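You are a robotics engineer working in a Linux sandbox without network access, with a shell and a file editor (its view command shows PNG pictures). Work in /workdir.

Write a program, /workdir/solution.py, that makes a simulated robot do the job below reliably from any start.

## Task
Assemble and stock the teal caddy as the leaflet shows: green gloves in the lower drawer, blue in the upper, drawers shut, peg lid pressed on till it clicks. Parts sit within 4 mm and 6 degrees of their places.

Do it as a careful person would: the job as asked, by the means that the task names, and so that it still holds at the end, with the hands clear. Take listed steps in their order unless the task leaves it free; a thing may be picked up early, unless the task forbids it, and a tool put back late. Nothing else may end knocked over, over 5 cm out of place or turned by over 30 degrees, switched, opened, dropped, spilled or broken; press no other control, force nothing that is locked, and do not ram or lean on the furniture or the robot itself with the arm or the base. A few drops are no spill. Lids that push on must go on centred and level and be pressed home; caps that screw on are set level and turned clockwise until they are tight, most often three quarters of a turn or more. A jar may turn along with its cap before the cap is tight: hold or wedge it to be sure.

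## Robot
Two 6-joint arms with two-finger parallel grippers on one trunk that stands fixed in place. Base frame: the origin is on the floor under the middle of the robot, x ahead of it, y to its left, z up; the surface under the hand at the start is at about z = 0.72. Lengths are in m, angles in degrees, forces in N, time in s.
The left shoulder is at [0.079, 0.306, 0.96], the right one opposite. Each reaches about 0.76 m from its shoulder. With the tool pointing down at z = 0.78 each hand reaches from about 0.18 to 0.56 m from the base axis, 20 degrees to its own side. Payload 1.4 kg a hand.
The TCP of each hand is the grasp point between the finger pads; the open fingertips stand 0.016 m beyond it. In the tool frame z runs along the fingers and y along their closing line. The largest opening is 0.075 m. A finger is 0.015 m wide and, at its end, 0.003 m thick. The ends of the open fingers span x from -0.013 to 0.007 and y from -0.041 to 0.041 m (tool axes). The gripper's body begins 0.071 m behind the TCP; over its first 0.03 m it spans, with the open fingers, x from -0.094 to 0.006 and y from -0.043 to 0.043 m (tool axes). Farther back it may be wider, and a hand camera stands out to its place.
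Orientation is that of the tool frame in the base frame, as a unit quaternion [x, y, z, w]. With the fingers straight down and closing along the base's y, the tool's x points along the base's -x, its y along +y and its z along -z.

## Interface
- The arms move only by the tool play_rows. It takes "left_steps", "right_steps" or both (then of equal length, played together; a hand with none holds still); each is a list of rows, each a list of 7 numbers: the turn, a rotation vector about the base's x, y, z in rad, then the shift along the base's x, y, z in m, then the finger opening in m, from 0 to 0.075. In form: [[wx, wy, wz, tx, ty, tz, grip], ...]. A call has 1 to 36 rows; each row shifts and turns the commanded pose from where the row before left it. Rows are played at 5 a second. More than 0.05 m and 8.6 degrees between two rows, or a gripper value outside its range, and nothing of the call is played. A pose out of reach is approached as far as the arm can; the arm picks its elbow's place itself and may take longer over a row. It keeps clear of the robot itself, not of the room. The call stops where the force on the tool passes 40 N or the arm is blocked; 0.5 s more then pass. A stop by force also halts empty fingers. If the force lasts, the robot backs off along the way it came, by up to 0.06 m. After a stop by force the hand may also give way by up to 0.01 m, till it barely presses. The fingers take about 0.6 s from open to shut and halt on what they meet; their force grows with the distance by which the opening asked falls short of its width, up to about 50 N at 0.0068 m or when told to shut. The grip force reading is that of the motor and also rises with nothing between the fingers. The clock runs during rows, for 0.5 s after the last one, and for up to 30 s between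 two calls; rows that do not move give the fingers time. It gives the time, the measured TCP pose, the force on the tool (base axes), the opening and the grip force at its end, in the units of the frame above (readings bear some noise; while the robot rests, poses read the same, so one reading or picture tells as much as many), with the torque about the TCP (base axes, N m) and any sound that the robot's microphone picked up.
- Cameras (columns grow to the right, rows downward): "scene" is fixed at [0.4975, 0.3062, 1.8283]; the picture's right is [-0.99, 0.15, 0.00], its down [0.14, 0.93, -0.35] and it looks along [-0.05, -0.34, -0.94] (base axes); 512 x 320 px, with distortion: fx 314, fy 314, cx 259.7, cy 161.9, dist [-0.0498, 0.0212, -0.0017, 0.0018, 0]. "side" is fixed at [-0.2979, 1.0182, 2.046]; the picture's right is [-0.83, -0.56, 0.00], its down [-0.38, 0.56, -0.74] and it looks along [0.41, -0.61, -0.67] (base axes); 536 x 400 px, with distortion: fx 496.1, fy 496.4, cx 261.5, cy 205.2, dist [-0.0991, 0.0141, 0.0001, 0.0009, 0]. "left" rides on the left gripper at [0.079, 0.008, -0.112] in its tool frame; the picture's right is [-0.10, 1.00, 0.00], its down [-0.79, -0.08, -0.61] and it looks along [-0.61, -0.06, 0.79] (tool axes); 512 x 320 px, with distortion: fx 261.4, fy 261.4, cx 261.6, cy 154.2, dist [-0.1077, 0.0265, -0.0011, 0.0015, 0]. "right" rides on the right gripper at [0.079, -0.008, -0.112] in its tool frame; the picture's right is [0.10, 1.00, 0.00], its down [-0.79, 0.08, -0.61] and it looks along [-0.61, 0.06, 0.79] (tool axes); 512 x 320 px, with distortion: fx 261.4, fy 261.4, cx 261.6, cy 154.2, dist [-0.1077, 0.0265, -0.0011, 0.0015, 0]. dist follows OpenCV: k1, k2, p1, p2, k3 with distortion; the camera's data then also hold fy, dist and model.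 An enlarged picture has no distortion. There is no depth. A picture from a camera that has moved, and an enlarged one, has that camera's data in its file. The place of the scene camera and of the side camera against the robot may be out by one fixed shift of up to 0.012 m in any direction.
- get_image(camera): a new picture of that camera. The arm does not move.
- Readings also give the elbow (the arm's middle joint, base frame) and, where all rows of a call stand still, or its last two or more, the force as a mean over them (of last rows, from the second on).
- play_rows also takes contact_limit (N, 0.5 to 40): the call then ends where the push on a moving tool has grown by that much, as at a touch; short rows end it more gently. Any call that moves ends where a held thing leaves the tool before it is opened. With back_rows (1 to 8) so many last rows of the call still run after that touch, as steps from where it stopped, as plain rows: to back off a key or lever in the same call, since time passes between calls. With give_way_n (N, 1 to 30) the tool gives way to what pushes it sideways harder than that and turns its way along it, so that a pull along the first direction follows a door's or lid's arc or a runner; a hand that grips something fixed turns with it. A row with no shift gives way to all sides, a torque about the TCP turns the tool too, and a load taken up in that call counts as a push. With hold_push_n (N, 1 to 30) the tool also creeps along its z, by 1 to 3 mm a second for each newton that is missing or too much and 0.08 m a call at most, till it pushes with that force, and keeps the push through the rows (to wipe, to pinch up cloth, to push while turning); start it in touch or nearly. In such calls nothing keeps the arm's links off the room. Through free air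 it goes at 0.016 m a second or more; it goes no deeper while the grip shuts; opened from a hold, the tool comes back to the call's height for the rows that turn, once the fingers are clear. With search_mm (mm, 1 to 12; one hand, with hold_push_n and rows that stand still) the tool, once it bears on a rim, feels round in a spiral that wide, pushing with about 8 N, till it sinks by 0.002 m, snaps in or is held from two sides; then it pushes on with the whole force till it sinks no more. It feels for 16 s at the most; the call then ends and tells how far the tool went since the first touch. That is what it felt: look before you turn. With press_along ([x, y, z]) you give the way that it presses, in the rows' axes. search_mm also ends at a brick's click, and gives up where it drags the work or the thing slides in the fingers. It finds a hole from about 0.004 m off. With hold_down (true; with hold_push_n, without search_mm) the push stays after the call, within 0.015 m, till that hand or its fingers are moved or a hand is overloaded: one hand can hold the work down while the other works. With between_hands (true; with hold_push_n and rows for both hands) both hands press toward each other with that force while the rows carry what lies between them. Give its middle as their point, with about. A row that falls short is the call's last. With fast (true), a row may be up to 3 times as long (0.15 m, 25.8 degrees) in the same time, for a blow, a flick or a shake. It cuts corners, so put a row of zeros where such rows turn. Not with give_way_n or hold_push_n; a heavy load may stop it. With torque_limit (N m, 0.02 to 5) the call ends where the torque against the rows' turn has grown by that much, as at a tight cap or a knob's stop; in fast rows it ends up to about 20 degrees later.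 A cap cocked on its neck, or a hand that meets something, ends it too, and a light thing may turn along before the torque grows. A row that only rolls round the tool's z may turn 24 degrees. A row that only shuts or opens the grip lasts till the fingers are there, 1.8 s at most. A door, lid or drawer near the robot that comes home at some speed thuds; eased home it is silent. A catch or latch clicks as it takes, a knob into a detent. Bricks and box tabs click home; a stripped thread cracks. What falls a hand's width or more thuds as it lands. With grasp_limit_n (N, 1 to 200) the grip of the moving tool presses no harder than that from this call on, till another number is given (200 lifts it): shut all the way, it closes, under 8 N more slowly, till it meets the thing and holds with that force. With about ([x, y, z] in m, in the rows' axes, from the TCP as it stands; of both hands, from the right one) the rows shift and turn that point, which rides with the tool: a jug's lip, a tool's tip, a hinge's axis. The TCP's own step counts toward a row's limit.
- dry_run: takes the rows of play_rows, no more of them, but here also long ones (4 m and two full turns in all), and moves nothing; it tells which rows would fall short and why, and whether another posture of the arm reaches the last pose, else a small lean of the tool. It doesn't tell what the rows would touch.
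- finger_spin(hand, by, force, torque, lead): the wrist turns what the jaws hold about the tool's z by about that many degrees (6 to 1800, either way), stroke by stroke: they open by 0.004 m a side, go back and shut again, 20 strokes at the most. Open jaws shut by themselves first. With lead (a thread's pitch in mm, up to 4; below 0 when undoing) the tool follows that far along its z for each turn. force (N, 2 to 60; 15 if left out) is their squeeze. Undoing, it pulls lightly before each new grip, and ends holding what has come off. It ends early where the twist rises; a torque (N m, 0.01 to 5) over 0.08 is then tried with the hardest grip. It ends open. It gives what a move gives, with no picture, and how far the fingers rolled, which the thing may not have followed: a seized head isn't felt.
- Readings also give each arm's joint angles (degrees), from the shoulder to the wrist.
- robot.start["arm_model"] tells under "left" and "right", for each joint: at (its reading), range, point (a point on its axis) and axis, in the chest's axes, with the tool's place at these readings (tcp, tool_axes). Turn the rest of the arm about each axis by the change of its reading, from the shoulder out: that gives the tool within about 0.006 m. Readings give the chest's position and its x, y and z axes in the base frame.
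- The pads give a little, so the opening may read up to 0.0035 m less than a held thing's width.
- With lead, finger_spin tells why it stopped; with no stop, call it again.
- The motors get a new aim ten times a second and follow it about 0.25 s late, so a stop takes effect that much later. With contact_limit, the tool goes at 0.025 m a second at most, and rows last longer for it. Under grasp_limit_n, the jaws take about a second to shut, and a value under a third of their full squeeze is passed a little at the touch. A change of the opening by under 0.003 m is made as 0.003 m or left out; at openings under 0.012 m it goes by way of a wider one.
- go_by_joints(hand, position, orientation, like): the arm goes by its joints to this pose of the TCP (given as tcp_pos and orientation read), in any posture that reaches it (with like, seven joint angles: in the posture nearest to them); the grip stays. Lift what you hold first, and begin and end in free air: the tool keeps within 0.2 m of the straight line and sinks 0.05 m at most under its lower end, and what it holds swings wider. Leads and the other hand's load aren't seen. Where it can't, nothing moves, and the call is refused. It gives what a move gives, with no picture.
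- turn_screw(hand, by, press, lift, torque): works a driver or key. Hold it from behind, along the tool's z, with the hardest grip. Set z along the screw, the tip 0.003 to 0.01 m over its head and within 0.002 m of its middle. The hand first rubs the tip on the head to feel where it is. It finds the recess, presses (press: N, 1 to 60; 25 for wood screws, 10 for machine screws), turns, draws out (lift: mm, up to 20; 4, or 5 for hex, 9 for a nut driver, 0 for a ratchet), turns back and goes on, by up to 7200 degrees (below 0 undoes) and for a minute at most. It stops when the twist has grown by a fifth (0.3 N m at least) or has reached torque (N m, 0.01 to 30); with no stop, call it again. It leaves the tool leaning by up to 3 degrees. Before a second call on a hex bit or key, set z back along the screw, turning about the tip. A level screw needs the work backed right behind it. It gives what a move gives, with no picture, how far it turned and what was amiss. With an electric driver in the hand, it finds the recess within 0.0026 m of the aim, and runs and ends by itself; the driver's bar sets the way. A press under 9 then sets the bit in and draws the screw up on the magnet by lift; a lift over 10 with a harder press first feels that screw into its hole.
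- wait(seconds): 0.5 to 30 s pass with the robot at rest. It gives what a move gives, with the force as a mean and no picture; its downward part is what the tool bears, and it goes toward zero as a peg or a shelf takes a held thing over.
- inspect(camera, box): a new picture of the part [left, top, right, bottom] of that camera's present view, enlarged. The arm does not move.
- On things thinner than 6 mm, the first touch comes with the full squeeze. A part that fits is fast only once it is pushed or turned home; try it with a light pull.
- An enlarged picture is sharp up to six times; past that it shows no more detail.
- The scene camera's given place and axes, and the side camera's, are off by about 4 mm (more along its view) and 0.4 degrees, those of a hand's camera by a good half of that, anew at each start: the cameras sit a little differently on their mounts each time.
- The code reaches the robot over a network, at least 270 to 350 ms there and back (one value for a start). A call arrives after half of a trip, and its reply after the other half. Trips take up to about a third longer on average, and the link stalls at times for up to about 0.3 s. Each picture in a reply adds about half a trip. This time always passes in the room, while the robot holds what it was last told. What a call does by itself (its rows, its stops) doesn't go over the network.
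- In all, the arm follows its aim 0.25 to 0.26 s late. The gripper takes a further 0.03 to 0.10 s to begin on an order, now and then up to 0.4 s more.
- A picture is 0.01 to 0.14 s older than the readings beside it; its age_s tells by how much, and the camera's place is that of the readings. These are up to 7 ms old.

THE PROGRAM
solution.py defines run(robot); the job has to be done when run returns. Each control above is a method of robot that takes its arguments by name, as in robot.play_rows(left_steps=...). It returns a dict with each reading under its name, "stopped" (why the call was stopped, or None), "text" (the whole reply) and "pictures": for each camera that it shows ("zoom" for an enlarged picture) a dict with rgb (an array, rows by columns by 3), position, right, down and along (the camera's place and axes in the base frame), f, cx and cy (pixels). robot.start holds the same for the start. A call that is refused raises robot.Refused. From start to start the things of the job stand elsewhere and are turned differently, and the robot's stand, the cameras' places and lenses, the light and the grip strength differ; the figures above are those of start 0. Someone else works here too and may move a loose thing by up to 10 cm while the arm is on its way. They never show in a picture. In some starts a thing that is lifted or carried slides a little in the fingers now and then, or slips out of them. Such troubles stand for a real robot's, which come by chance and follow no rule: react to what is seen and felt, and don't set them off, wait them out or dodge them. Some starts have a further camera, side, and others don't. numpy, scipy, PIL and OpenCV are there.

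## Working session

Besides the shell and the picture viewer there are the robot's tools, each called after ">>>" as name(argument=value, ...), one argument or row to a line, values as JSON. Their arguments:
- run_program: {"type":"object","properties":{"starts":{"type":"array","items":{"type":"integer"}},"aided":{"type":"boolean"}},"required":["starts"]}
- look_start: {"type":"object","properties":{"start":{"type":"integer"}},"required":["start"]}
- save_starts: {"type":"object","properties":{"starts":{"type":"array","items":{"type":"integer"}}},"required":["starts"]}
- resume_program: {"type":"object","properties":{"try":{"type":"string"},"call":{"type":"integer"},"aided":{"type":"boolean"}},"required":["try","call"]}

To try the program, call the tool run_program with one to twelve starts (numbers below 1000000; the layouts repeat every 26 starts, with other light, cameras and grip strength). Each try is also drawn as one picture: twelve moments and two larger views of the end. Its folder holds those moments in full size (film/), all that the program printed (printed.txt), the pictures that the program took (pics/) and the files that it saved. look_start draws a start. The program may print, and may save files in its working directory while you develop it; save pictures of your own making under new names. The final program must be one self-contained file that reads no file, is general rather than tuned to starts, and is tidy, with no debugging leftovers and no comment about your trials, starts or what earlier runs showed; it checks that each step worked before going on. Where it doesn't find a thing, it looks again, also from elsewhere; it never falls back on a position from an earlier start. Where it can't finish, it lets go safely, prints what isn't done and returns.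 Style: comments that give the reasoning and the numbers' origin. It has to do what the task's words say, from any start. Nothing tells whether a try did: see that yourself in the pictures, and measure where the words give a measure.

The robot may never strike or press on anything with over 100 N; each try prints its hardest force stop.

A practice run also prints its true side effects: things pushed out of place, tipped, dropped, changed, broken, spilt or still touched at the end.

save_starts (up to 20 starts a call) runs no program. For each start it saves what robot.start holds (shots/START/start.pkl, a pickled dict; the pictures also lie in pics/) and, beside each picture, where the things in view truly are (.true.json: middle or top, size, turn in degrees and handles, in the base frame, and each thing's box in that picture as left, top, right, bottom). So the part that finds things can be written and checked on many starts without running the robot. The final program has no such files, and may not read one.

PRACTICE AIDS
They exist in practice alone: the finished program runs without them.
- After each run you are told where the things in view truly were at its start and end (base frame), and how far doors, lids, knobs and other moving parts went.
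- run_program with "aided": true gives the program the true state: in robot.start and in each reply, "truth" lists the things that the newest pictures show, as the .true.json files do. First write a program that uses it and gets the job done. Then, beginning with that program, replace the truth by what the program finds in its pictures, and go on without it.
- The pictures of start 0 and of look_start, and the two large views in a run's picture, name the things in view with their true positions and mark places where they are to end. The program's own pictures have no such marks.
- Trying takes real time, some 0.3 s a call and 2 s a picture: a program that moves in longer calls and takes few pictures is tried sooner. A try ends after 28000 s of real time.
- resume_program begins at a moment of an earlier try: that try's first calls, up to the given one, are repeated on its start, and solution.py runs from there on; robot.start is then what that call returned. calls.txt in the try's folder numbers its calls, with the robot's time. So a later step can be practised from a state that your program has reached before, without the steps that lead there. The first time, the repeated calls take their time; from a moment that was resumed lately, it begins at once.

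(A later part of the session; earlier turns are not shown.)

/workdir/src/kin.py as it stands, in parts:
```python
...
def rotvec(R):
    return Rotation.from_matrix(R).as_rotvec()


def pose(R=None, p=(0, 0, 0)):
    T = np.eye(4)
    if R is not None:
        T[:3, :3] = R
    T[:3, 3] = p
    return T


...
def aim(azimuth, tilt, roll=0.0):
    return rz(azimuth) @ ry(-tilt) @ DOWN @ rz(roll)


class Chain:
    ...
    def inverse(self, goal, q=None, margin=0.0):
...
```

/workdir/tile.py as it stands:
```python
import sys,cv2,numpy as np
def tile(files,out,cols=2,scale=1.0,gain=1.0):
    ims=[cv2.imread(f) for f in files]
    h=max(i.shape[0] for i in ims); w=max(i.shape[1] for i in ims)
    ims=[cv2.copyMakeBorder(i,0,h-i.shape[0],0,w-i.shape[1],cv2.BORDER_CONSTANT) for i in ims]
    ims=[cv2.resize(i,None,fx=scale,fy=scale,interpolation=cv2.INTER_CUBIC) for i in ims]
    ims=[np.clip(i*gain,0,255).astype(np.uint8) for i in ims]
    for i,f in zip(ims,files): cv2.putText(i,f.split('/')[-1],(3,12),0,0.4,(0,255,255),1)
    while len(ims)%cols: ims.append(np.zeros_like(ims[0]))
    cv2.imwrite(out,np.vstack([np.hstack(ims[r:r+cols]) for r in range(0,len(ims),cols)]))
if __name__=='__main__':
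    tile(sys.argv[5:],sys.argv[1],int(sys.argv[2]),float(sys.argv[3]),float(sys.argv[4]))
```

>>> run_program(
  starts=[10],
)

```text
start 10: the program ran to its end; ended at 49 s after 46 calls; force stops 0; side effects: none; picture: runs/005_start10/film.png
truly, at the start (base frame, m): long divider middle [0.57, -0.21, 0.753], turned 0.0 degrees; short divider middle [0.405, -0.07, 0.747], turned -90.0 degrees; short divider middle [0.405, -0.112, 0.747], turned -90.0 degrees; short divider middle [0.405, -0.154, 0.747], turned -90.0 degrees; white drawer middle [0.565, 0.32, 0.746], turned -90.0 degrees; white drawer middle [0.565, 0.193, 0.746], turned -90.0 degrees; green glove bundle middle [0.38, 0.325, 0.734], turned -90.0 degrees; blue glove bundle middle [0.38, 0.23, 0.734], turned -90.0 degrees; plaster tape roll middle [0.355, 0.15, 0.736], turned -90.0 degrees; pink lotion bottle middle [0.43, -0.335, 0.78], turned -90.0 degrees; red dressing carton middle [0.43, -0.255, 0.764], turned -90.0 degrees; brown antiseptic bottle middle [0.345, -0.205, 0.763], turned -90.0 degrees; yellow cotton bud tub middle [0.345, -0.27, 0.764], turned -90.0 degrees; purple gauze roll middle [0.345, -0.34, 0.761], turned -90.0 degrees; peg lid middle [0.575, -0.31, 0.746], turned -90.0 degrees; grey parts tray middle [0.48, -0.005, 0.729], turned -90.0 degrees
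truly, at the end (base frame, m): long divider middle [0.57, -0.21, 0.753], turned 0.0 degrees; short divider middle [0.405, -0.07, 0.747], turned -90.0 degrees; short divider middle [0.405, -0.112, 0.747], turned -90.0 degrees; short divider middle [0.405, -0.154, 0.747], turned -90.0 degrees; white drawer middle [0.565, 0.32, 0.746], turned -90.0 degrees; white drawer middle [0.565, 0.193, 0.746], turned -90.0 degrees; green glove bundle middle [0.38, 0.325, 0.734], turned -90.0 degrees; blue glove bundle middle [0.38, 0.23, 0.734], turned -90.0 degrees; plaster tape roll middle [0.355, 0.15, 0.736], turned -90.0 degrees; pink lotion bottle middle [0.43, -0.335, 0.78], turned -90.0 degrees; red dressing carton middle [0.43, -0.255, 0.764], turned -90.0 degrees; brown antiseptic bottle middle [0.345, -0.205, 0.763], turned -90.0 degrees; yellow cotton bud tub middle [0.345, -0.27, 0.764], turned -90.0 degrees; purple gauze roll middle [0.345, -0.34, 0.761], turned -90.0 degrees; peg lid middle [0.575, -0.31, 0.746], turned -90.0 degrees; teal caddy middle [0.565, -0.017, 0.776], turned -90.0 degrees
101.0, 16.6] None []
[ 0. -2.  0.] t 30.4 pos [ 550.7 -142.8  899.5] err [ 0.7  1.2 -0.5] [0.18 0.09 0.18] F [0.1, 0.7, -0.3] [19.9, 35.1, 0.0, 80.8, 30.8, 101.0, 16.6] None []
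[ 0. -2.  0.] t 31.4 pos [ 550.5 -144.2  899.1] err [ 0.5  1.8 -0.9] [0.11 0.2  0.03] F [0.2, 0.3, 0.1] [19.8, 35.1, 0.0, 80.9, 30.8, 101.0, 16.5] None []
[ 0. -2.  0.] t 32.5 pos [ 551.1 -145.7  899.1] err [ 1.1  2.3 -0.9] [0.11 0.2  0.03] F [0.4, 0.0, -0.1] [19.6, 35.1, 0.0, 80.9, 30.8, 101.0, 16.3] None []
[ 0. -2.  0.] t 33.5 pos [ 550.2 -149.   896.6] err [ 0.2  1.  -3.4] [-0.11  0.56 -0.03] F [1.6, 1.1, 1.1] [19.3, 35.0, 0.0, 81.4, 30.6, 100.9, 16.1] None []
[0. 0. 2.] t 34.5 pos [ 550.1 -149.4  897.1] err [ 0.1  0.6 -4.9] [-0.11  0.56 -0.03] F [-0.4, -0.2, -1.7] [19.3, 35.0, 0.0, 81.4, 30.7, 100.8, 16.1] None []
[0. 0. 2.] t 35.5 pos [ 549.9 -149.9  898.9] err [-0.1  0.1 -5.1] [0.   0.45 0.  ] F [0.6, 0.5, -0.6] [19.2, 34.7, 0.0, 81.4, 30.7, 100.8, 16.0] None []
[0. 0. 2.] t 36.5 pos [ 549.  -149.9  899.1] err [-1.   0.1 -6.9] [-0.11  0.7  -0.03] F [0.3, 0.4, -1.1] [19.2, 34.7, 0.0, 81.3, 31.2, 100.8, 16.0] None []
[0. 0. 2.] t 37.5 pos [ 549.2 -150.5  901.8] err [-0.8 -0.5 -6.2] [-0.18  0.7  -0.18] F [-0.4, 0.5, -0.6] [19.1, 34.6, 0.0, 80.8, 31.7, 100.8, 16.0] None []
[0. 0. 2.] t 38.5 pos [ 549.9 -149.8  904.4] err [-0.1  0.2 -5.6] [-0.03  0.56  0.11] F [0.1, 0.1, -0.3] [19.2, 34.6, 0.0, 80.2, 32.3, 100.8, 16.0] None []
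[ 0.  0. -2.] t 39.5 pos [ 550.  -149.5  904. ] err [ 0.   0.5 -4. ] [-0.14  0.56  0.07] F [-0.5, 1.1, 1.3] [19.2, 34.7, 0.0, 80.2, 32.2, 100.8, 16.0] None []
[ 0.  0. -2.] t 40.5 pos [ 551.1 -150.1  904.1] err [ 1.1 -0.1 -1.9] [ 0.03  0.34 -0.11] F [2.4, 0.9, -0.2] [19.1, 34.6, 0.0, 80.5, 31.7, 100.8, 16.0] None []
[ 0.  0. -2.] t 41.5 pos [ 550.6 -149.5  902.6] err [ 0.6  0.5 -1.4] [0.   0.34 0.  ] F [0.4, 0.5, -0.1] [19.2, 34.6, 0.0, 80.7, 31.5, 100.8, 16.0] None []
[ 0.  0. -2.] t 42.5 pos [ 550.3 -149.6  901.1] err [ 0.3  0.4 -0.9] [0.   0.34 0.  ] F [0.0, 0.4, 0.8] [19.2, 34.6, 0.0, 81.1, 31.1, 100.8, 16.0] None []
[ 0.  0. -2.] t 43.5 pos [ 550.2 -149.6  899.2] err [ 0.2  0.4 -0.8] [0.  0.2 0. ] F [0.7, -0.3, 0.0] [19.2, 34.6, 0.0, 81.6, 30.4, 100.8, 16.0] None []
v2 t 45.8 pos [501.  -80.9 882.3] err [ 1.  -0.9  2.3] [-0.01 -0.48 -0.21] F [-1.4, -1.7, 0.1] [26.0, 56.7, 0.0, 42.1, 71.1, 93.0, 15.9] None []
v3 t 48.8 pos [ 621.2 -149.1  945.6] err [ 1.2  0.9 -4.4] [0.2  0.74 0.36] F [-3.3, -0.7, -0.8] [18.3, 34.7, 0.0, 81.5, 10.8, 104.4, 10.9] None []
```

```bash
cd /workdir; d=$(ls -d runs/*start10 | tail -1); cat $d/printed.txt; ls $d/pics
```

```text
zero t 0.9 pos [ 366.9 -224.7  960.7] err [ 0.  -0.1  0. ] [0. 0. 0.] F [0.1, -1.0, -0.6] [12.0, 19.6, 0.0, 86.0, 74.8, 89.8, 12.1] None []
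clock: 0.9
left_tcp_pos: [0.2703, 0.038, 0.9617]
left_orientation: [0.002, 1.0, 0.0, 0.002]
left_ft_force: [0.1, -0.7, -0.2]
left_mean force: [-0.14, -0.11, -0.28]
left_moment: [-0.03, 0.0, -0.01]
left_opening: 0.0749
left_grasp_force: 0.0
left_joint angles: [45.9, 20.5, 0.0, 84.4, 74.9, 90.1, 45.7]
left_elbow: [0.1378, 0.2189, 1.2069]
right_tcp_pos: [0.3669, -0.2247, 0.9607]
right_orientation: [0.001, 1.0, 0.001, -0.003]
right_ft_force: [0.1, -1.0, -0.6]
right_mean force: [0.21, -0.32, -0.03]
right_moment: [-0.02, 0.01, 0.02]
right_opening: 0.0749
right_grasp_force: 0.2
right_joint angles: [12.0, 19.6, 0.0, 86.0, 74.8, 89.8, 12.1]
right_elbow: [0.166, -0.277, 1.2089]
right joints allow a turn about the tool's z of: [110.0, -130.0]
chest position: [-0.0001, -0.0001, 0.96]
chest axes: [[1.0, 0.0, 0.0], [0.0, 1.0, 0.0], [0.0, 0.0, 1.0]]
dict_keys(['stopped', 'text', 'clock', 'left_tcp_pos', 'left_orientation', 'left_ft_force', 'left_mean force', 'left_moment', 'left_opening', 'left_grasp_force', 'left_joint angles', 'left_elbow', 'right_tcp_pos', 'right_orientation', 'right_ft_force', 'right_mean force', 'right_moment', 'right_opening', 'right_grasp_force', 'right_joint angles', 'right_elbow', "right joints allow a turn about the tool's z of", 'chest position', 'chest axes', 'pictures'])
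zero t 1.9 pos [ 366.9 -224.7  960.7] err [ 0.  -0.1  0. ] [0. 0. 0.] F [0.0, -0.9, 0.0] [12.0, 19.6, 0.0, 86.0, 74.8, 89.8, 12.1] None []
[0.05, 0, 0] t 3.1 pos [ 416.6 -224.2  960.4] err [-0.3  0.4 -0.3] [0. 0. 0.] F [-4.9, 0.2, -1.6] [10.6, 31.4, 0.0, 69.0, 80.0, 89.8, 10.7] None []
[0, 0, 0] t 4.1 pos [ 416.9 -223.9  960.5] err [ 0.   0.7 -0.2] [0. 0. 0.] F [-0.8, 0.1, -0.3] [10.6, 31.3, 0.0, 69.0, 79.9, 89.8, 10.8] None []
[-0.05, 0, 0] t 5.3 pos [ 369.1 -224.8  958.4] err [ 2.2 -0.2 -2.3] [0. 0. 0.] F [3.1, 0.0, 1.5] [11.9, 20.1, 0.0, 85.8, 74.5, 89.8, 12.0] None []
[0, 0.05, 0] t 6.5 pos [ 365.1 -174.6  961.3] err [-1.8 -0.   0.6] [ 0.11 -0.    0.11] F [-2.6, -0.6, -1.3] [19.6, 22.2, 0.0, 82.3, 75.8, 89.7, 19.6] None []
[0, -0.05, 0] t 7.7 pos [ 367. -226.  960.] err [ 0.1 -1.4 -0.7] [-0.    0.23 -0.11] F [2.1, 0.1, 0.3] [11.8, 19.7, 0.0, 86.1, 74.8, 89.8, 12.0] None []
[0, 0, 0.05] t 8.9 pos [ 366.9 -225.2 1010.7] err [ 0.  -0.6  0. ] [ 0.11 -0.11 -0.  ] F [-3.3, -0.7, -2.4] [11.9, 20.1, 0.0, 73.9, 86.2, 89.8, 12.0] None []
[0, 0, -0.05] t 10.2 pos [ 366.5 -226.4  958.3] err [-0.4 -1.8 -2.4] [-0.    0.34 -0.11] F [1.0, 1.0, 0.1] [11.7, 19.6, 0.0, 86.6, 74.5, 89.8, 12.0] None []
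far t 12.3 pos [ 548.5 -151.2  900.5] err [-1.5 -1.2  0.5] [0.22 0.2  0.07] F [-0.9, 0.1, 0.9] [19.0, 33.9, 0.0, 82.5, 30.2, 100.5, 15.9] None []
zero t 13.4 pos [ 548.5 -151.   900.8] err [-1.5 -1.   0.8] [0.22 0.09 0.07] F [-0.3, -0.5, -0.2] [19.0, 33.9, 0.0, 82.5, 30.2, 100.5, 15.9] None []
[2. 0. 0.] t 14.4 pos [ 550.8 -150.9  900.9] err [-1.2 -0.9  0.9] [ 0.33 -0.02  0.1 ] F [-1.8, -0.5, 0.1] [19.0, 34.3, 0.0, 81.8, 30.3, 100.5, 15.9] None []
[2. 0. 0.] t 15.4 pos [ 553.5 -150.1  900.5] err [-0.5 -0.1  0.5] [ 0.36 -0.17 -0.01] F [-0.9, -1.0, -1.0] [19.0, 34.9, 0.0, 81.0, 30.4, 100.5, 15.9] None []
[2. 0. 0.] t 16.4 pos [ 556.  -149.8  900.7] err [0.  0.2 0.7] [ 0.36 -0.17 -0.01] F [-1.8, -0.5, -0.4] [18.9, 35.4, 0.0, 80.1, 30.8, 100.5, 15.8] None []
[2. 0. 0.] t 17.4 pos [ 557.9 -149.7  901.7] err [-0.1  0.3  1.7] [ 0.36 -0.17 -0.01] F [-1.6, 0.5, -0.3] [18.8, 35.9, 0.0, 79.2, 31.2, 100.5, 15.8] None []
[2. 0. 0.] t 18.4 pos [ 559.5 -149.8  901.2] err [-0.5  0.2  1.2] [ 0.25 -0.17 -0.04] F [-6.1, -1.2, -0.8] [18.8, 36.3, 0.0, 78.6, 31.4, 100.5, 15.7] None []
[-2.  0.  0.] t 19.4 pos [ 559.2 -149.3  901.1] err [1.2 0.7 1.1] [ 0.25 -0.17 -0.04] F [1.7, 0.2, 0.0] [18.8, 36.2, 0.0, 78.7, 31.4, 100.5, 15.7] None []
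[-2.  0.  0.] t 20.4 pos [ 557.  -150.1  898.4] err [ 1.  -0.1 -1.6] [0.11 0.45 0.03] F [4.3, 1.9, 0.1] [18.8, 36.2, 0.0, 79.3, 31.4, 100.5, 15.7] None []
[-2.  0.  0.] t 21.4 pos [ 554.7 -149.5  897.6] err [ 0.7  0.5 -2.4] [-0.03  0.45  0.11] F [4.4, 0.7, 0.8] [19.0, 35.9, 0.0, 79.9, 31.2, 100.5, 15.7] None []
[-2.  0.  0.] t 22.4 pos [ 552.1 -150.8  897.7] err [ 0.1 -0.8 -2.3] [-0.03  0.56  0.11] F [2.9, 0.8, 0.6] [18.9, 35.3, 0.0, 80.8, 30.9, 100.5, 15.7] None []
[-2.  0.  0.] t 23.4 pos [ 550.7 -150.4  897.6] err [ 0.7 -0.4 -2.4] [-0.03  0.56  0.11] F [4.7, 1.4, 0.4] [19.0, 35.0, 0.0, 81.3, 30.7, 100.5, 15.7] None []
[0. 2. 0.] t 24.4 pos [ 550.1 -149.7  896.7] err [ 0.1 -1.7 -3.3] [-0.03  0.56  0.11] F [-0.7, -0.2, -0.4] [19.1, 35.0, 0.0, 81.4, 30.7, 100.6, 15.8] None []
[0. 2. 0.] t 25.4 pos [ 549.9 -147.8  897.2] err [-0.1 -1.8 -2.8] [0.04 0.45 0.25] F [-0.7, 0.1, -0.9] [19.4, 35.0, 0.0, 81.3, 30.7, 100.7, 16.0] None []
[0. 2. 0.] t 26.4 pos [ 550.9 -145.3  899.2] err [ 0.9 -1.3 -0.8] [0.18 0.2  0.18] F [-3.2, -1.9, -0.6] [19.6, 35.1, 0.0, 80.9, 30.7, 100.8, 16.2] None []
[0. 2. 0.] t 27.4 pos [ 550.2 -142.4  899.5] err [ 0.2 -0.4 -0.5] [0.18 0.09 0.18] F [-1.2, -1.0, 0.7] [20.0, 35.1, 0.0, 80.8, 30.8, 101.0, 16.5] None []
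[0. 2. 0.] t 28.4 pos [ 550.7 -140.4  900.5] err [ 0.7 -0.4  0.5] [ 0.26 -0.02  0.32] F [-0.2, -1.1, -0.7] [20.2, 35.1, 0.0, 80.6, 30.9, 101.1, 16.6] None []
[ 0. -2.  0.] t 29.4 pos [ 550.8 -141.6  900.3] err [0.8 0.4 0.3] [ 0.18 -0.02  0.18] F [-0.1, 0.4, 0.4] [20.0, 35.1, 0.0, 80.6, 30.9, 101.0, 16.6] None []
[ 0. -2.  0.] t 30.4 pos [ 550.7 -142.8  899.5] err [ 0.7  1.2 -0.5] [0.18 0.09 0.18] F [0.1, 0.7, -0.3] [19.9, 35.1, 0.0, 80.8, 30.8, 101.0, 16.6] None []
[ 0. -2.  0.] t 31.4 pos [ 550.5 -144.2  899.1] err [ 0.5  1.8 -0.9] [0.11 0.2  0.03] F [0.2, 0.3, 0.1] [19.8, 35.1, 0.0, 80.9, 30.8, 101.0, 16.5] None []
[ 0. -2.  0.] t 32.5 pos [ 551.1 -145.7  899.1] err [ 1.1  2.3 -0.9] [0.11 0.2  0.03] F [0.4, 0.0, -0.1] [19.6, 35.1, 0.0, 80.9, 30.8, 101.0, 16.3] None []
[ 0. -2.  0.] t 33.5 pos [ 550.2 -149.   896.6] err [ 0.2  1.  -3.4] [-0.11  0.56 -0.03] F [1.6, 1.1, 1.1] [19.3, 35.0, 0.0, 81.4, 30.6, 100.9, 16.1] None []
[0. 0. 2.] t 34.5 pos [ 550.1 -149.4  897.1] err [ 0.1  0.6 -4.9] [-0.11  0.56 -0.03] F [-0.4, -0.2, -1.7] [19.3, 35.0, 0.0, 81.4, 30.7, 100.8, 16.1] None []
[0. 0. 2.] t 35.5 pos [ 549.9 -149.9  898.9] err [-0.1  0.1 -5.1] [0.   0.45 0.  ] F [0.6, 0.5, -0.6] [19.2, 34.7, 0.0, 81.4, 30.7, 100.8, 16.0] None []
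[0. 0. 2.] t 36.5 pos [ 549.  -149.9  899.1] err [-1.   0.1 -6.9] [-0.11  0.7  -0.03] F [0.3, 0.4, -1.1] [19.2, 34.7, 0.0, 81.3, 31.2, 100.8, 16.0] None []
[0. 0. 2.] t 37.5 pos [ 549.2 -150.5  901.8] err [-0.8 -0.5 -6.2] [-0.18  0.7  -0.18] F [-0.4, 0.5, -0.6] [19.1, 34.6, 0.0, 80.8, 31.7, 100.8, 16.0] None []
[0. 0. 2.] t 38.5 pos [ 549.9 -149.8  904.4] err [-0.1  0.2 -5.6] [-0.03  0.56  0.11] F [0.1, 0.1, -0.3] [19.2, 34.6, 0.0, 80.2, 32.3, 100.8, 16.0] None []
[ 0.  0. -2.] t 39.5 pos [ 550.  -149.5  904. ] err [ 0.   0.5 -4. ] [-0.14  0.56  0.07] F [-0.5, 1.1, 1.3] [19.2, 34.7, 0.0, 80.2, 32.2, 100.8, 16.0] None []
[ 0.  0. -2.] t 40.5 pos [ 551.1 -150.1  904.1] err [ 1.1 -0.1 -1.9] [ 0.03  0.34 -0.11] F [2.4, 0.9, -0.2] [19.1, 34.6, 0.0, 80.5, 31.7, 100.8, 16.0] None []
[ 0.  0. -2.] t 41.5 pos [ 550.6 -149.5  902.6] err [ 0.6  0.5 -1.4] [0.   0.34 0.  ] F [0.4, 0.5, -0.1] [19.2, 34.6, 0.0, 80.7, 31.5, 100.8, 16.0] None []
[ 0.  0. -2.] t 42.5 pos [ 550.3 -149.6  901.1] err [ 0.3  0.4 -0.9] [0.   0.34 0.  ] F [0.0, 0.4, 0.8] [19.2, 34.6, 0.0, 81.1, 31.1, 100.8, 16.0] None []
[ 0.  0. -2.] t 43.5 pos [ 550.2 -149.6  899.2] err [ 0.2  0.4 -0.8] [0.  0.2 0. ] F [0.7, -0.3, 0.0] [19.2, 34.6, 0.0, 81.6, 30.4, 100.8, 16.0] None []
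v2 t 45.8 pos [501.  -80.9 882.3] err [ 1.  -0.9  2.3] [-0.01 -0.48 -0.21] F [-1.4, -1.7, 0.1] [26.0, 56.7, 0.0, 42.1, 71.1, 93.0, 15.9] None []
v3 t 48.8 pos [ 621.2 -149.1  945.6] err [ 1.2  0.9 -4.4] [0.2  0.74 0.36] F [-3.3, -0.7, -0.8] [18.3, 34.7, 0.0, 81.5, 10.8, 104.4, 10.9] None []
000_left.json
000_left.png
000_right.json
000_right.png
000_scene.json
000_scene.png
000_side.json
000_side.png
050_right.json
050_right.png
052_right.json
052_right.png
055_right.json
055_right.png
```

```bash
cd /workdir; d=runs/005_start10; python3 tile.py v/a.png 2 1.5 1.3 $d/pics/05*_right.png $d/pics/000_right.png; grep -h -A0 -o '{"name": "teal caddy[^}]*}' shots/*/pics/*.true.json | head -3
```

```text
(no output)
```

View /workdir/v/a.png

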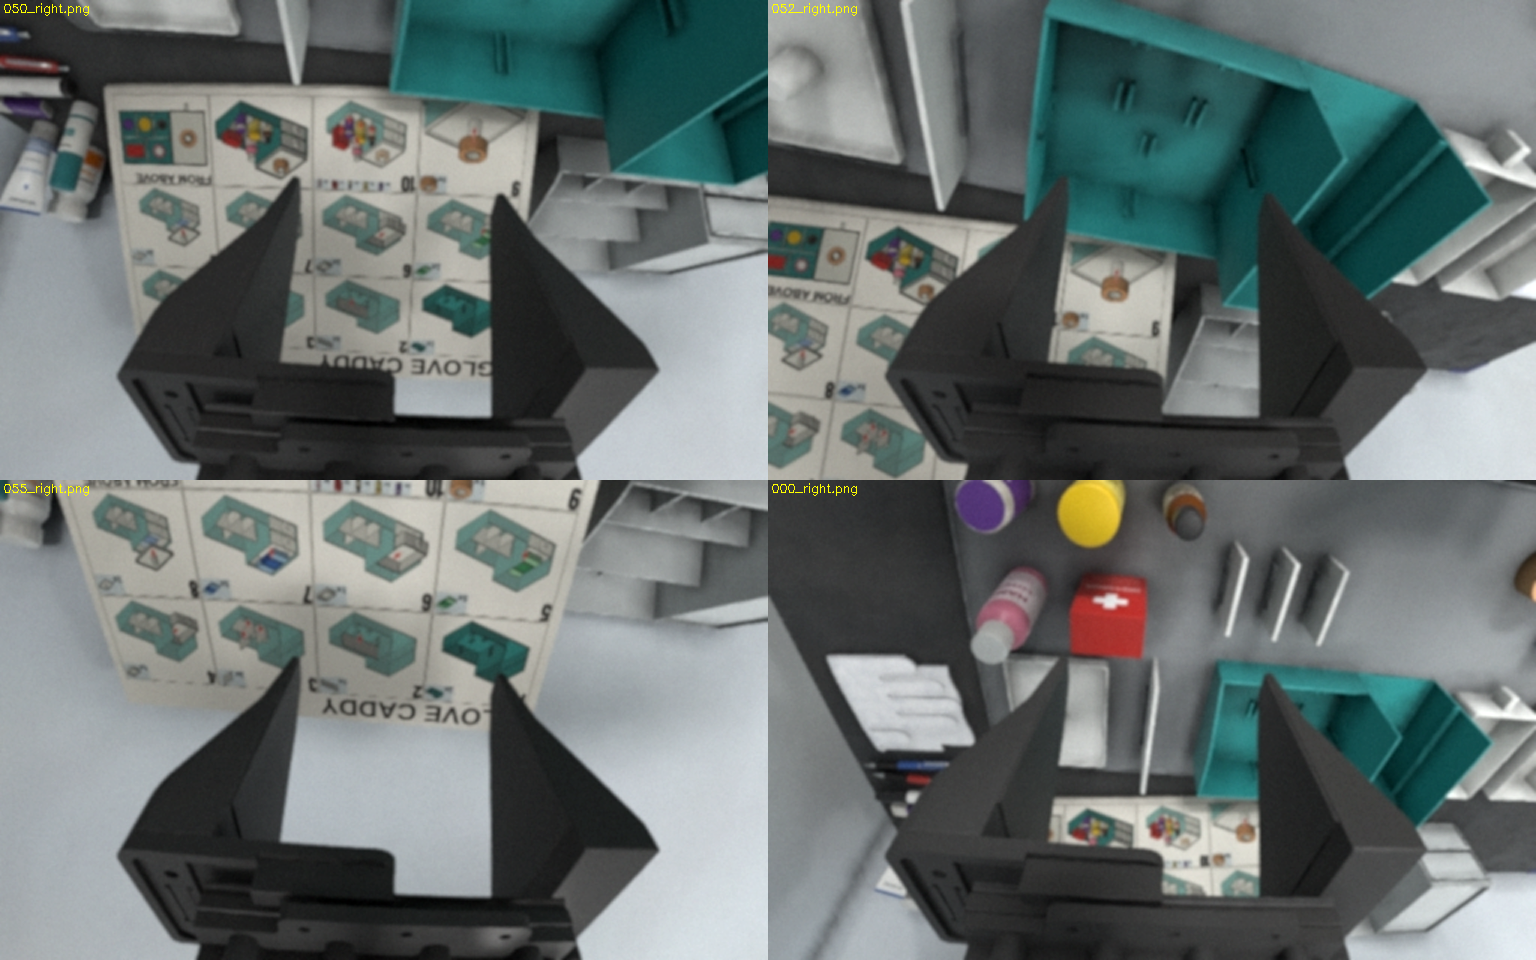

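```bash
cd /workdir; cat > src/expbase.py <<'E'
import pickle
np.set_printoptions(precision=2, suppress=True, linewidth=200)
def read(r,h):
    return pose(Rotation.from_quat(r[h+'_orientation']).as_matrix(), r[h+'_tcp_pos'])
def projp(p,X):
    d=np.asarray(X)-p['position']; z=d@p['along']
    x,y=(d@p['right'])/z,(d@p['down'])/z
    k=p.get('dist',[0,0]); r2=x*x+y*y; s=1+k[0]*r2+k[1]*r2*r2
    return np.array([p['cx']+p['f']*x*s, p['cy']+p['f']*y*s]), z
def zoomat(robot,cam,p,X,w):
    (u,v),z=projp(p,X); H,W=p['rgb'].shape[:2]
    hw=min(W/2,max(w*p['f']/z/2,W/12)); hh=hw*H/W
    u=np.clip(u,hw,W-hw); v=np.clip(v,hh,H-hh)
    box=[int(round(u-hw)),int(round(v-hh)),int(round(u+hw)),int(round(v+hh))]
    try: return robot.inspect(camera=cam,box=box)
    except robot.Refused as e: print(e)
class A:
    def __init__(s,robot,h):
        s.robot=robot; s.h=h; s.r=robot.start; s.cmd=read(s.r,h); s.grip=0.075
        s.chain=Chain(robot.start['arm_model'][h],pose(None,robot.start['chest position'])) if 'arm_model' in robot.start else None
    def go(s,T,step=0.03,n=None,still=0,tag='',quiet=False,**kw):
        if s.chain:
            q,e=s.chain.inverse(T)
            if e>1e-3: print(tag,'UNREACHABLE',e); return False
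        d=T[:3,3]-s.cmd[:3,3]; w=rotvec(T[:3,:3]@s.cmd[:3,:3].T)
        n=n or max(1,int(np.ceil(max(np.linalg.norm(d)/step,np.linalg.norm(w)/0.1))))
        rows=[list(map(float,np.r_[w/n,d/n,s.grip]))]*n+[[0,0,0,0,0,0,s.grip]]*still
        s.r=s.robot.play_rows(**{s.h+'_steps':rows},**kw); s.cmd=T.copy()
        M=read(s.r,s.h)
        if not quiet: print(tag,'pos',M[:3,3]*1000,'err',(M[:3,3]-T[:3,3])*1000,np.degrees(rotvec(M[:3,:3]@T[:3,:3].T)),'F',s.r[s.h+'_ft_force'],'op',s.r[s.h+'_opening'],s.r['stopped'],[l for l in s.r['text'].split('\n') if not l.startswith(('left','right','chest','clock'))])
        return True
    def by(s,d,**kw):
        T=s.cmd.copy(); T[:3,3]+=d; s.go(T,**kw)
    def shoot(s,*targets):
        r=s.robot.get_image(camera=s.h); p=r['pictures'][s.h]
        for X,w in targets: zoomat(s.robot,s.h,p,X,w)
E
cat > src/exp2.py <<'E'
def run(robot):
    a=A(robot,'right'); b=A(robot,'left')
    b.go(pose(aim(0,0),[.36,.30,.96]))
    cad=np.array([.565,-.017,.76]); bin_=np.array([.565,-.07,.745]); tow=np.array([.565,.06,.77])
    lid=np.array([.575,-.31,.74]); ld=np.array([.57,-.21,.75]); sd=np.array([.405,-.112,.745])
    def V(h,az,t,p,*tg):
        if h.go(pose(aim(az,t),p),tag=str((az,t,p)),quiet=True): h.shoot(*tg)
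    V(a,0,-10,[.36,-.25,.93],([.38,-.28,.77],.25),(sd,.16))
    V(a,40,10,[.36,-.2,.88],(sd,.16))
    V(a,0,-5,[.5,-.28,.90],(lid,.25))
    V(a,30,20,[.52,-.36,.88],(lid,.25))
    V(a,20,0,[.50,-.12,.92],(bin_,.25))
    V(a,60,20,[.54,-.2,.90],(bin_,.25))
    V(a,80,30,[.56,-.18,.89],(bin_,.25))
    V(a,0,15,[.53,-.07,.88],(bin_,.2))
    V(a,0,35,[.49,-.07,.85],(bin_,.2))
    V(a,0,35,[.60,-.15,.90],([.7,-.22,.76],.13),([.7,-.14,.76],.13),([.7,-.05,.76],.13),([.7,0.03,.76],.13))
    a.go(pose(aim(0,0),[.36,-.3,.96]),quiet=True)
    d1=np.array([.565,.32,.745]); d2=np.array([.565,.193,.745])
    V(b,0,-10,[.36,.25,.90],([.38,.28,.735],.25),([.355,.15,.735],.1))
    V(b,0,0,[.51,.25,.90],(d2,.25))
    V(b,0,30,[.46,.25,.83],(d2,.2),([.49,.19,.745],.08))
    V(b,-70,25,[.5,.36,.87],(d1,.25))
    V(b,-10,5,[.50,.08,.93],(tow,.25))
    V(b,0,35,[.44,.06,.84],(tow,.2))
    V(b,-30,25,[.48,.12,.89],(tow,.25))
    V(b,-70,20,[.53,.14,.93],(cad,.3))
E
cat src/kin.py src/expbase.py src/exp2.py > solution.py
```

```text
(no output)
```

>>> run_program(
  starts=[12],
)

```text
start 12: the program ran to its end; ended at 55 s after 53 calls; force stops 0; side effects: none; picture: runs/006_start12/film.png
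truly, at the start (base frame, m): long divider middle [0.57, -0.21, 0.753], turned 0.0 degrees; short divider middle [0.405, -0.07, 0.747], turned -90.0 degrees; short divider middle [0.405, -0.112, 0.747], turned -90.0 degrees; short divider middle [0.405, -0.154, 0.747], turned -90.0 degrees; white drawer middle [0.565, 0.32, 0.746], turned -90.0 degrees; white drawer middle [0.565, 0.193, 0.746], turned -90.0 degrees; green glove bundle middle [0.38, 0.325, 0.734], turned -90.0 degrees; blue glove bundle middle [0.38, 0.23, 0.734], turned -90.0 degrees; plaster tape roll middle [0.355, 0.15, 0.736], turned -90.0 degrees; pink lotion bottle middle [0.43, -0.335, 0.78], turned -90.0 degrees; red dressing carton middle [0.43, -0.255, 0.764], turned -90.0 degrees; brown antiseptic bottle middle [0.345, -0.205, 0.763], turned -90.0 degrees; yellow cotton bud tub middle [0.345, -0.27, 0.764], turned -90.0 degrees; purple gauze roll middle [0.345, -0.34, 0.761], turned -90.0 degrees; peg lid middle [0.575, -0.31, 0.746], turned -90.0 degrees; grey parts tray middle [0.48, -0.005, 0.729], turned -90.0 degrees
truly, at the end (base frame, m): long divider middle [0.57, -0.21, 0.753], turned 0.0 degrees; short divider middle [0.405, -0.07, 0.747], turned -90.0 degrees; short divider middle [0.405, -0.112, 0.747], turned -90.0 degrees; short divider middle [0.405, -0.154, 0.747], turned -90.0 degrees; white drawer middle [0.565, 0.32, 0.746], turned -90.0 degrees; white drawer middle [0.565, 0.193, 0.746], turned -90.0 degrees; green glove bundle middle [0.38, 0.325, 0.734], turned -90.0 degrees; blue glove bundle middle [0.38, 0.23, 0.734], turned -90.0 degrees; plaster tape roll middle [0.355, 0.15, 0.736], turned -90.0 degrees; pink lotion bottle middle [0.43, -0.335, 0.78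], turned -90.0 degrees; red dressing carton middle [0.43, -0.255, 0.764], turned -90.0 degrees; brown antiseptic bottle middle [0.345, -0.205, 0.763], turned -90.0 degrees; yellow cotton bud tub middle [0.345, -0.27, 0.764], turned -90.0 degrees; purple gauze roll middle [0.345, -0.34, 0.761], turned -90.0 degrees; peg lid middle [0.575, -0.31, 0.746], turned -90.0 degrees; teal caddy middle [0.565, -0.017, 0.776], turned -90.0 degrees
 pos [360.4 301.  960.7] err [0.4 1.  0.7] [ 0.34 -0.23  0.34] F [-3.4, -1.0, -0.7] op 0.075 None []
(0, -5, [0.5, -0.28, 0.9]) UNREACHABLE 0.06266278872633803
(20, 0, [0.5, -0.12, 0.92]) UNREACHABLE 0.06898552756223657
(-10, 5, [0.5, 0.08, 0.93]) UNREACHABLE 0.048110840813421145
```

```bash
cd /workdir; d=$(ls -d runs/*start12 | tail -1); ls $d/pics/*zoom.png | xargs -n1 basename | tr '\n' ' '; z=($d/pics/*zoom.png); python3 tile.py v/a.png 3 1.0 1.3 ${z[@]:0:15};  python3 tile.py v/b.png 3 1.0 1.3 ${z[@]:15:15}
```

```text
004_zoom.png 005_zoom.png 009_zoom.png 013_zoom.png 016_zoom.png 020_zoom.png 024_zoom.png 027_zoom.png 031_zoom.png 032_zoom.png 033_zoom.png 034_zoom.png 039_zoom.png 040_zoom.png 043_zoom.png 047_zoom.png 048_zoom.png 051_zoom.png 055_zoom.png 059_zoom.png 062_zoom.png 
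```

View /workdir/v/a.png

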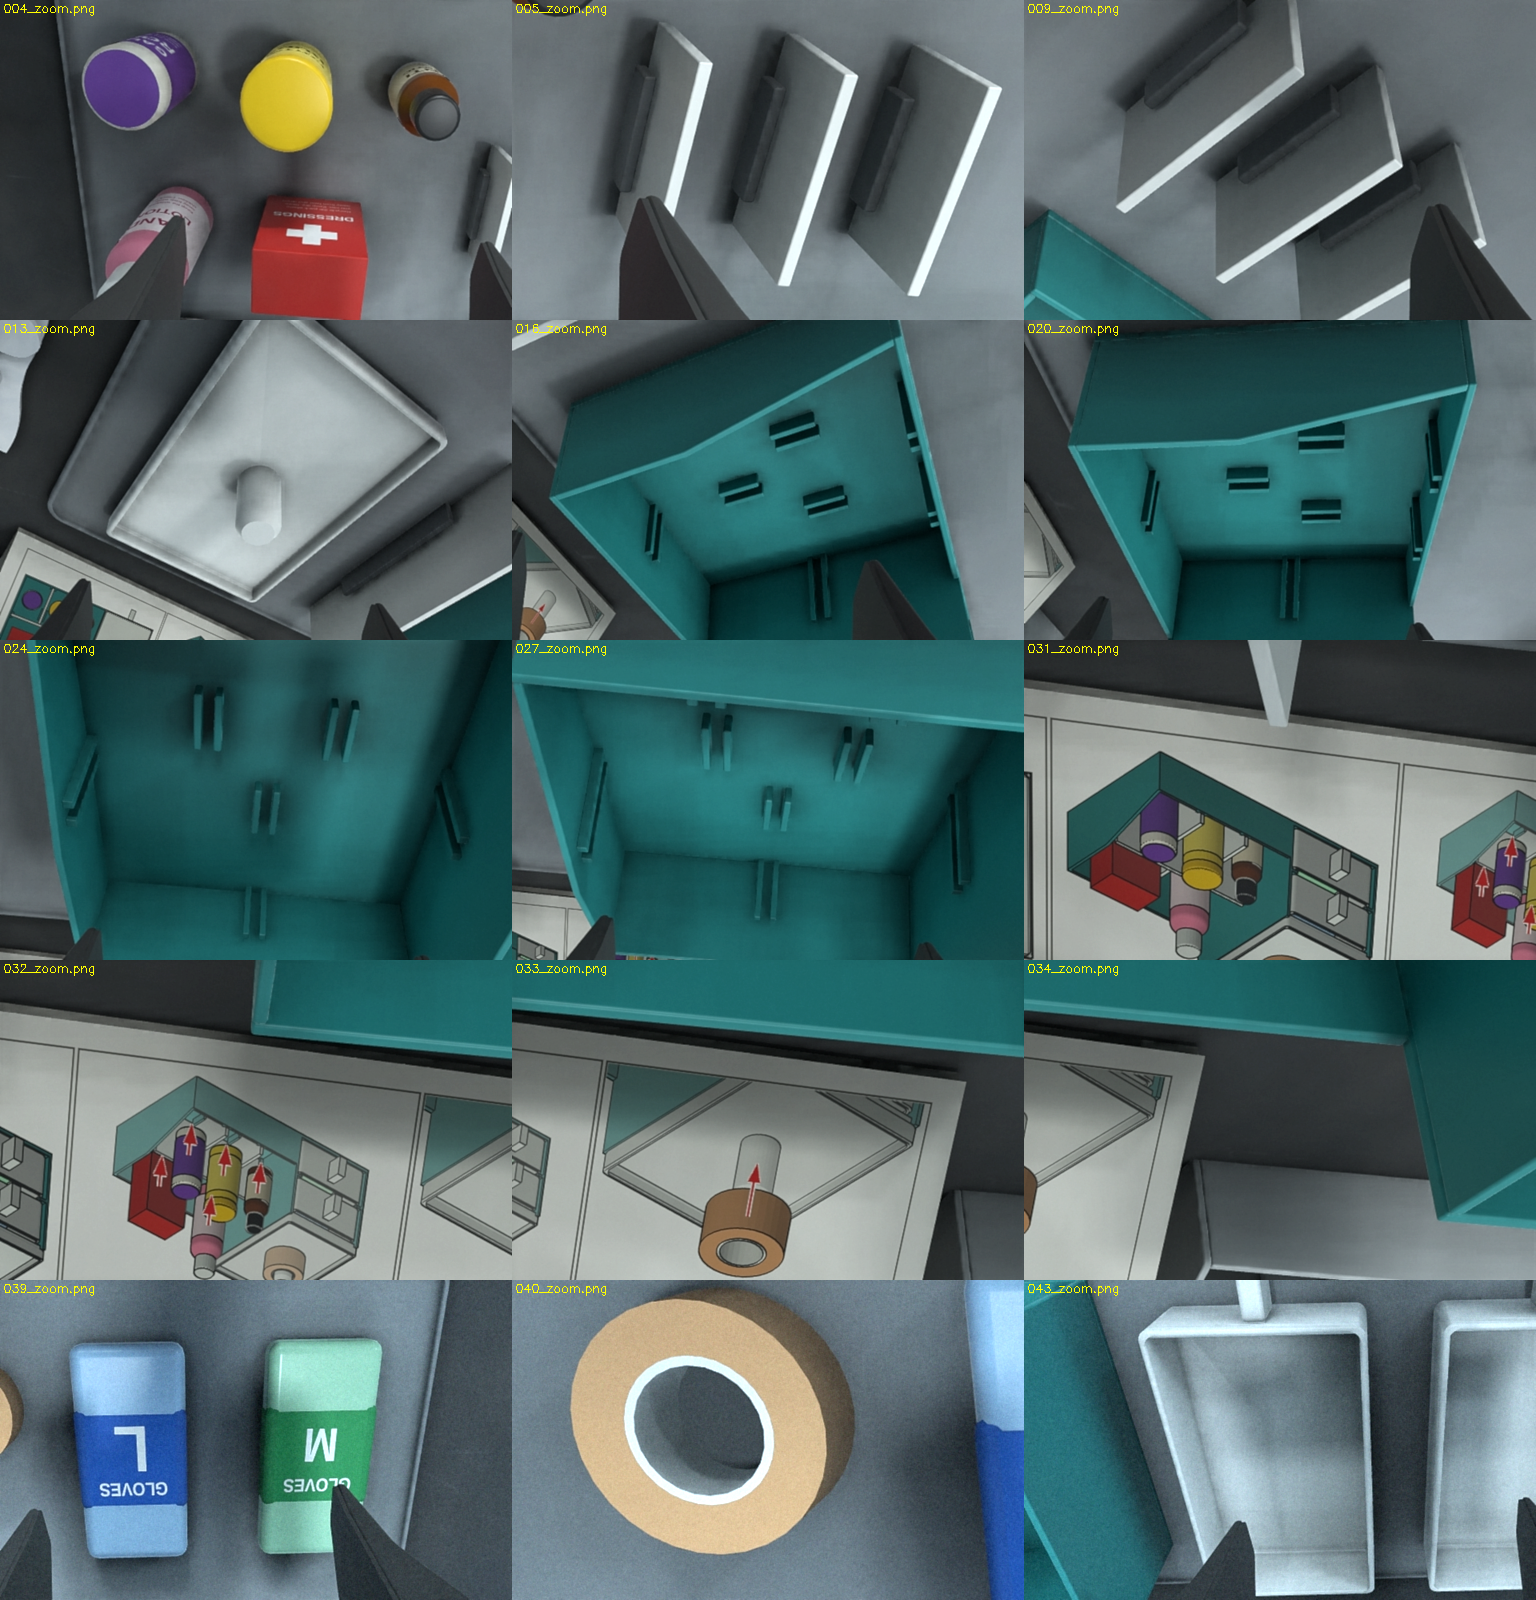

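View /workdir/v/b.png

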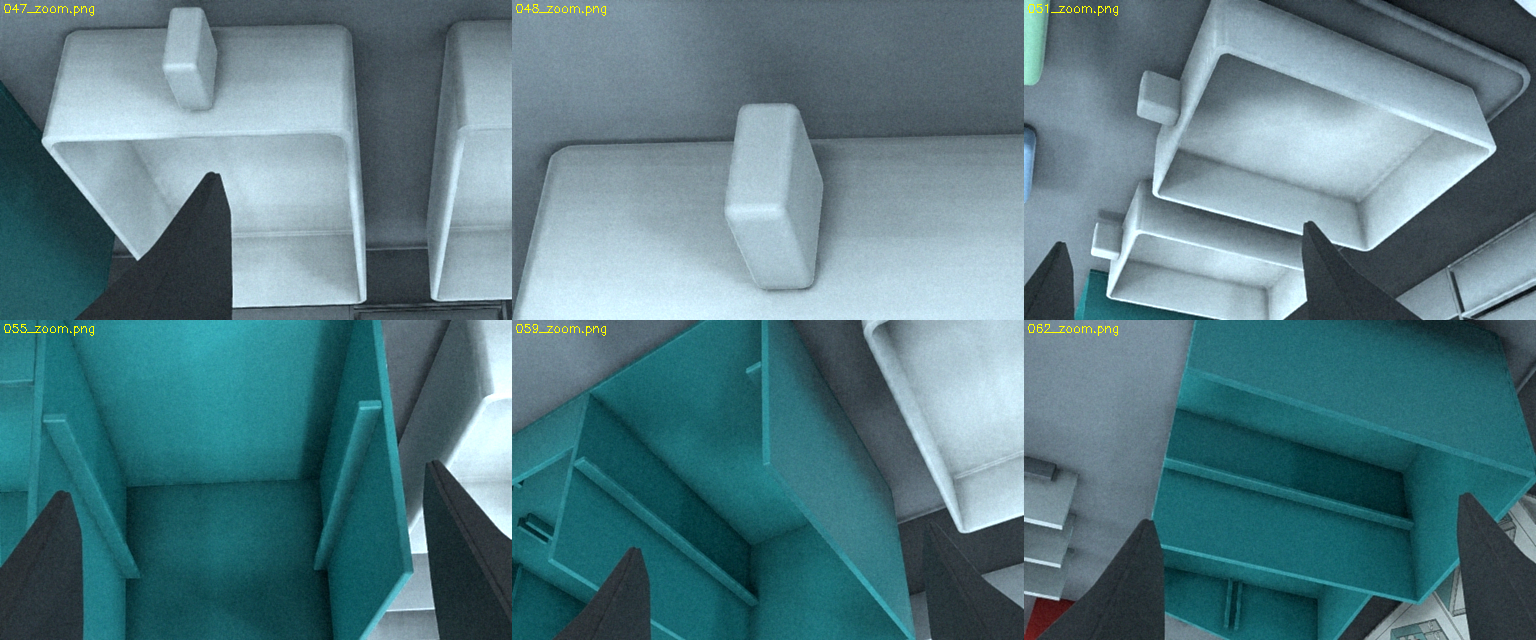

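```bash
cd /workdir
cat > src/exp3.py <<'E'
def truth(robot,names):
    r=robot.get_image(camera='scene')
    for t in r['truth']:
        if any(n in t['name'] for n in names): print('   ',{k:v for k,v in t.items() if k!='box'})
    return r
def run(robot):
    a=A(robot,'right'); b=A(robot,'left')
    b.go(pose(aim(0,0),[.36,.30,.96]))
    a.grip=.04
    a.go(pose(aim(0,25),[.54,-.146,.83]))
    a.go(pose(aim(0,25),[.54,-.146,.755]),step=.015); a.shoot()
    a.grip=0; a.by([0,0,0],still=2,tag='shut'); a.shoot()
    truth(robot,['caddy','tray'])
    for k in range(3): a.by([-.01,0,0],n=3,tag='pull',still=2)
    truth(robot,['caddy','tray'])
    a.grip=.04; a.by([0,0,0],still=2); a.by([0,0,.1])
    a.grip=.06
    a.go(pose(aim(0,25),[.575,-.31,.84]))
    a.go(pose(aim(0,25),[.575,-.31,.757]),step=.015); a.shoot()
    a.grip=0; a.by([0,0,0],still=2,tag='shut'); a.shoot()
    a.by([0,0,.15]); truth(robot,['lid'])
    a.go(pose(aim(70,85),[.5,-.05,1.0])); truth(robot,['lid'])
    b.go(pose(aim(-60,55),[.47,.13,1.0])); b.shoot(([.5,-.02,1.0],.25))
    b.go(pose(aim(-30,45),[.45,.10,1.0])); b.shoot(([.5,-.02,1.0],.25))
    r=truth(robot,['lid','caddy']); 
    for c in ('scene','side'): zoomat(robot,c,robot.start['pictures'][c],[.5,-.02,1.0],.25)
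E
cat src/kin.py src/expbase.py src/exp3.py > solution.py
```

```text
(no output)
```

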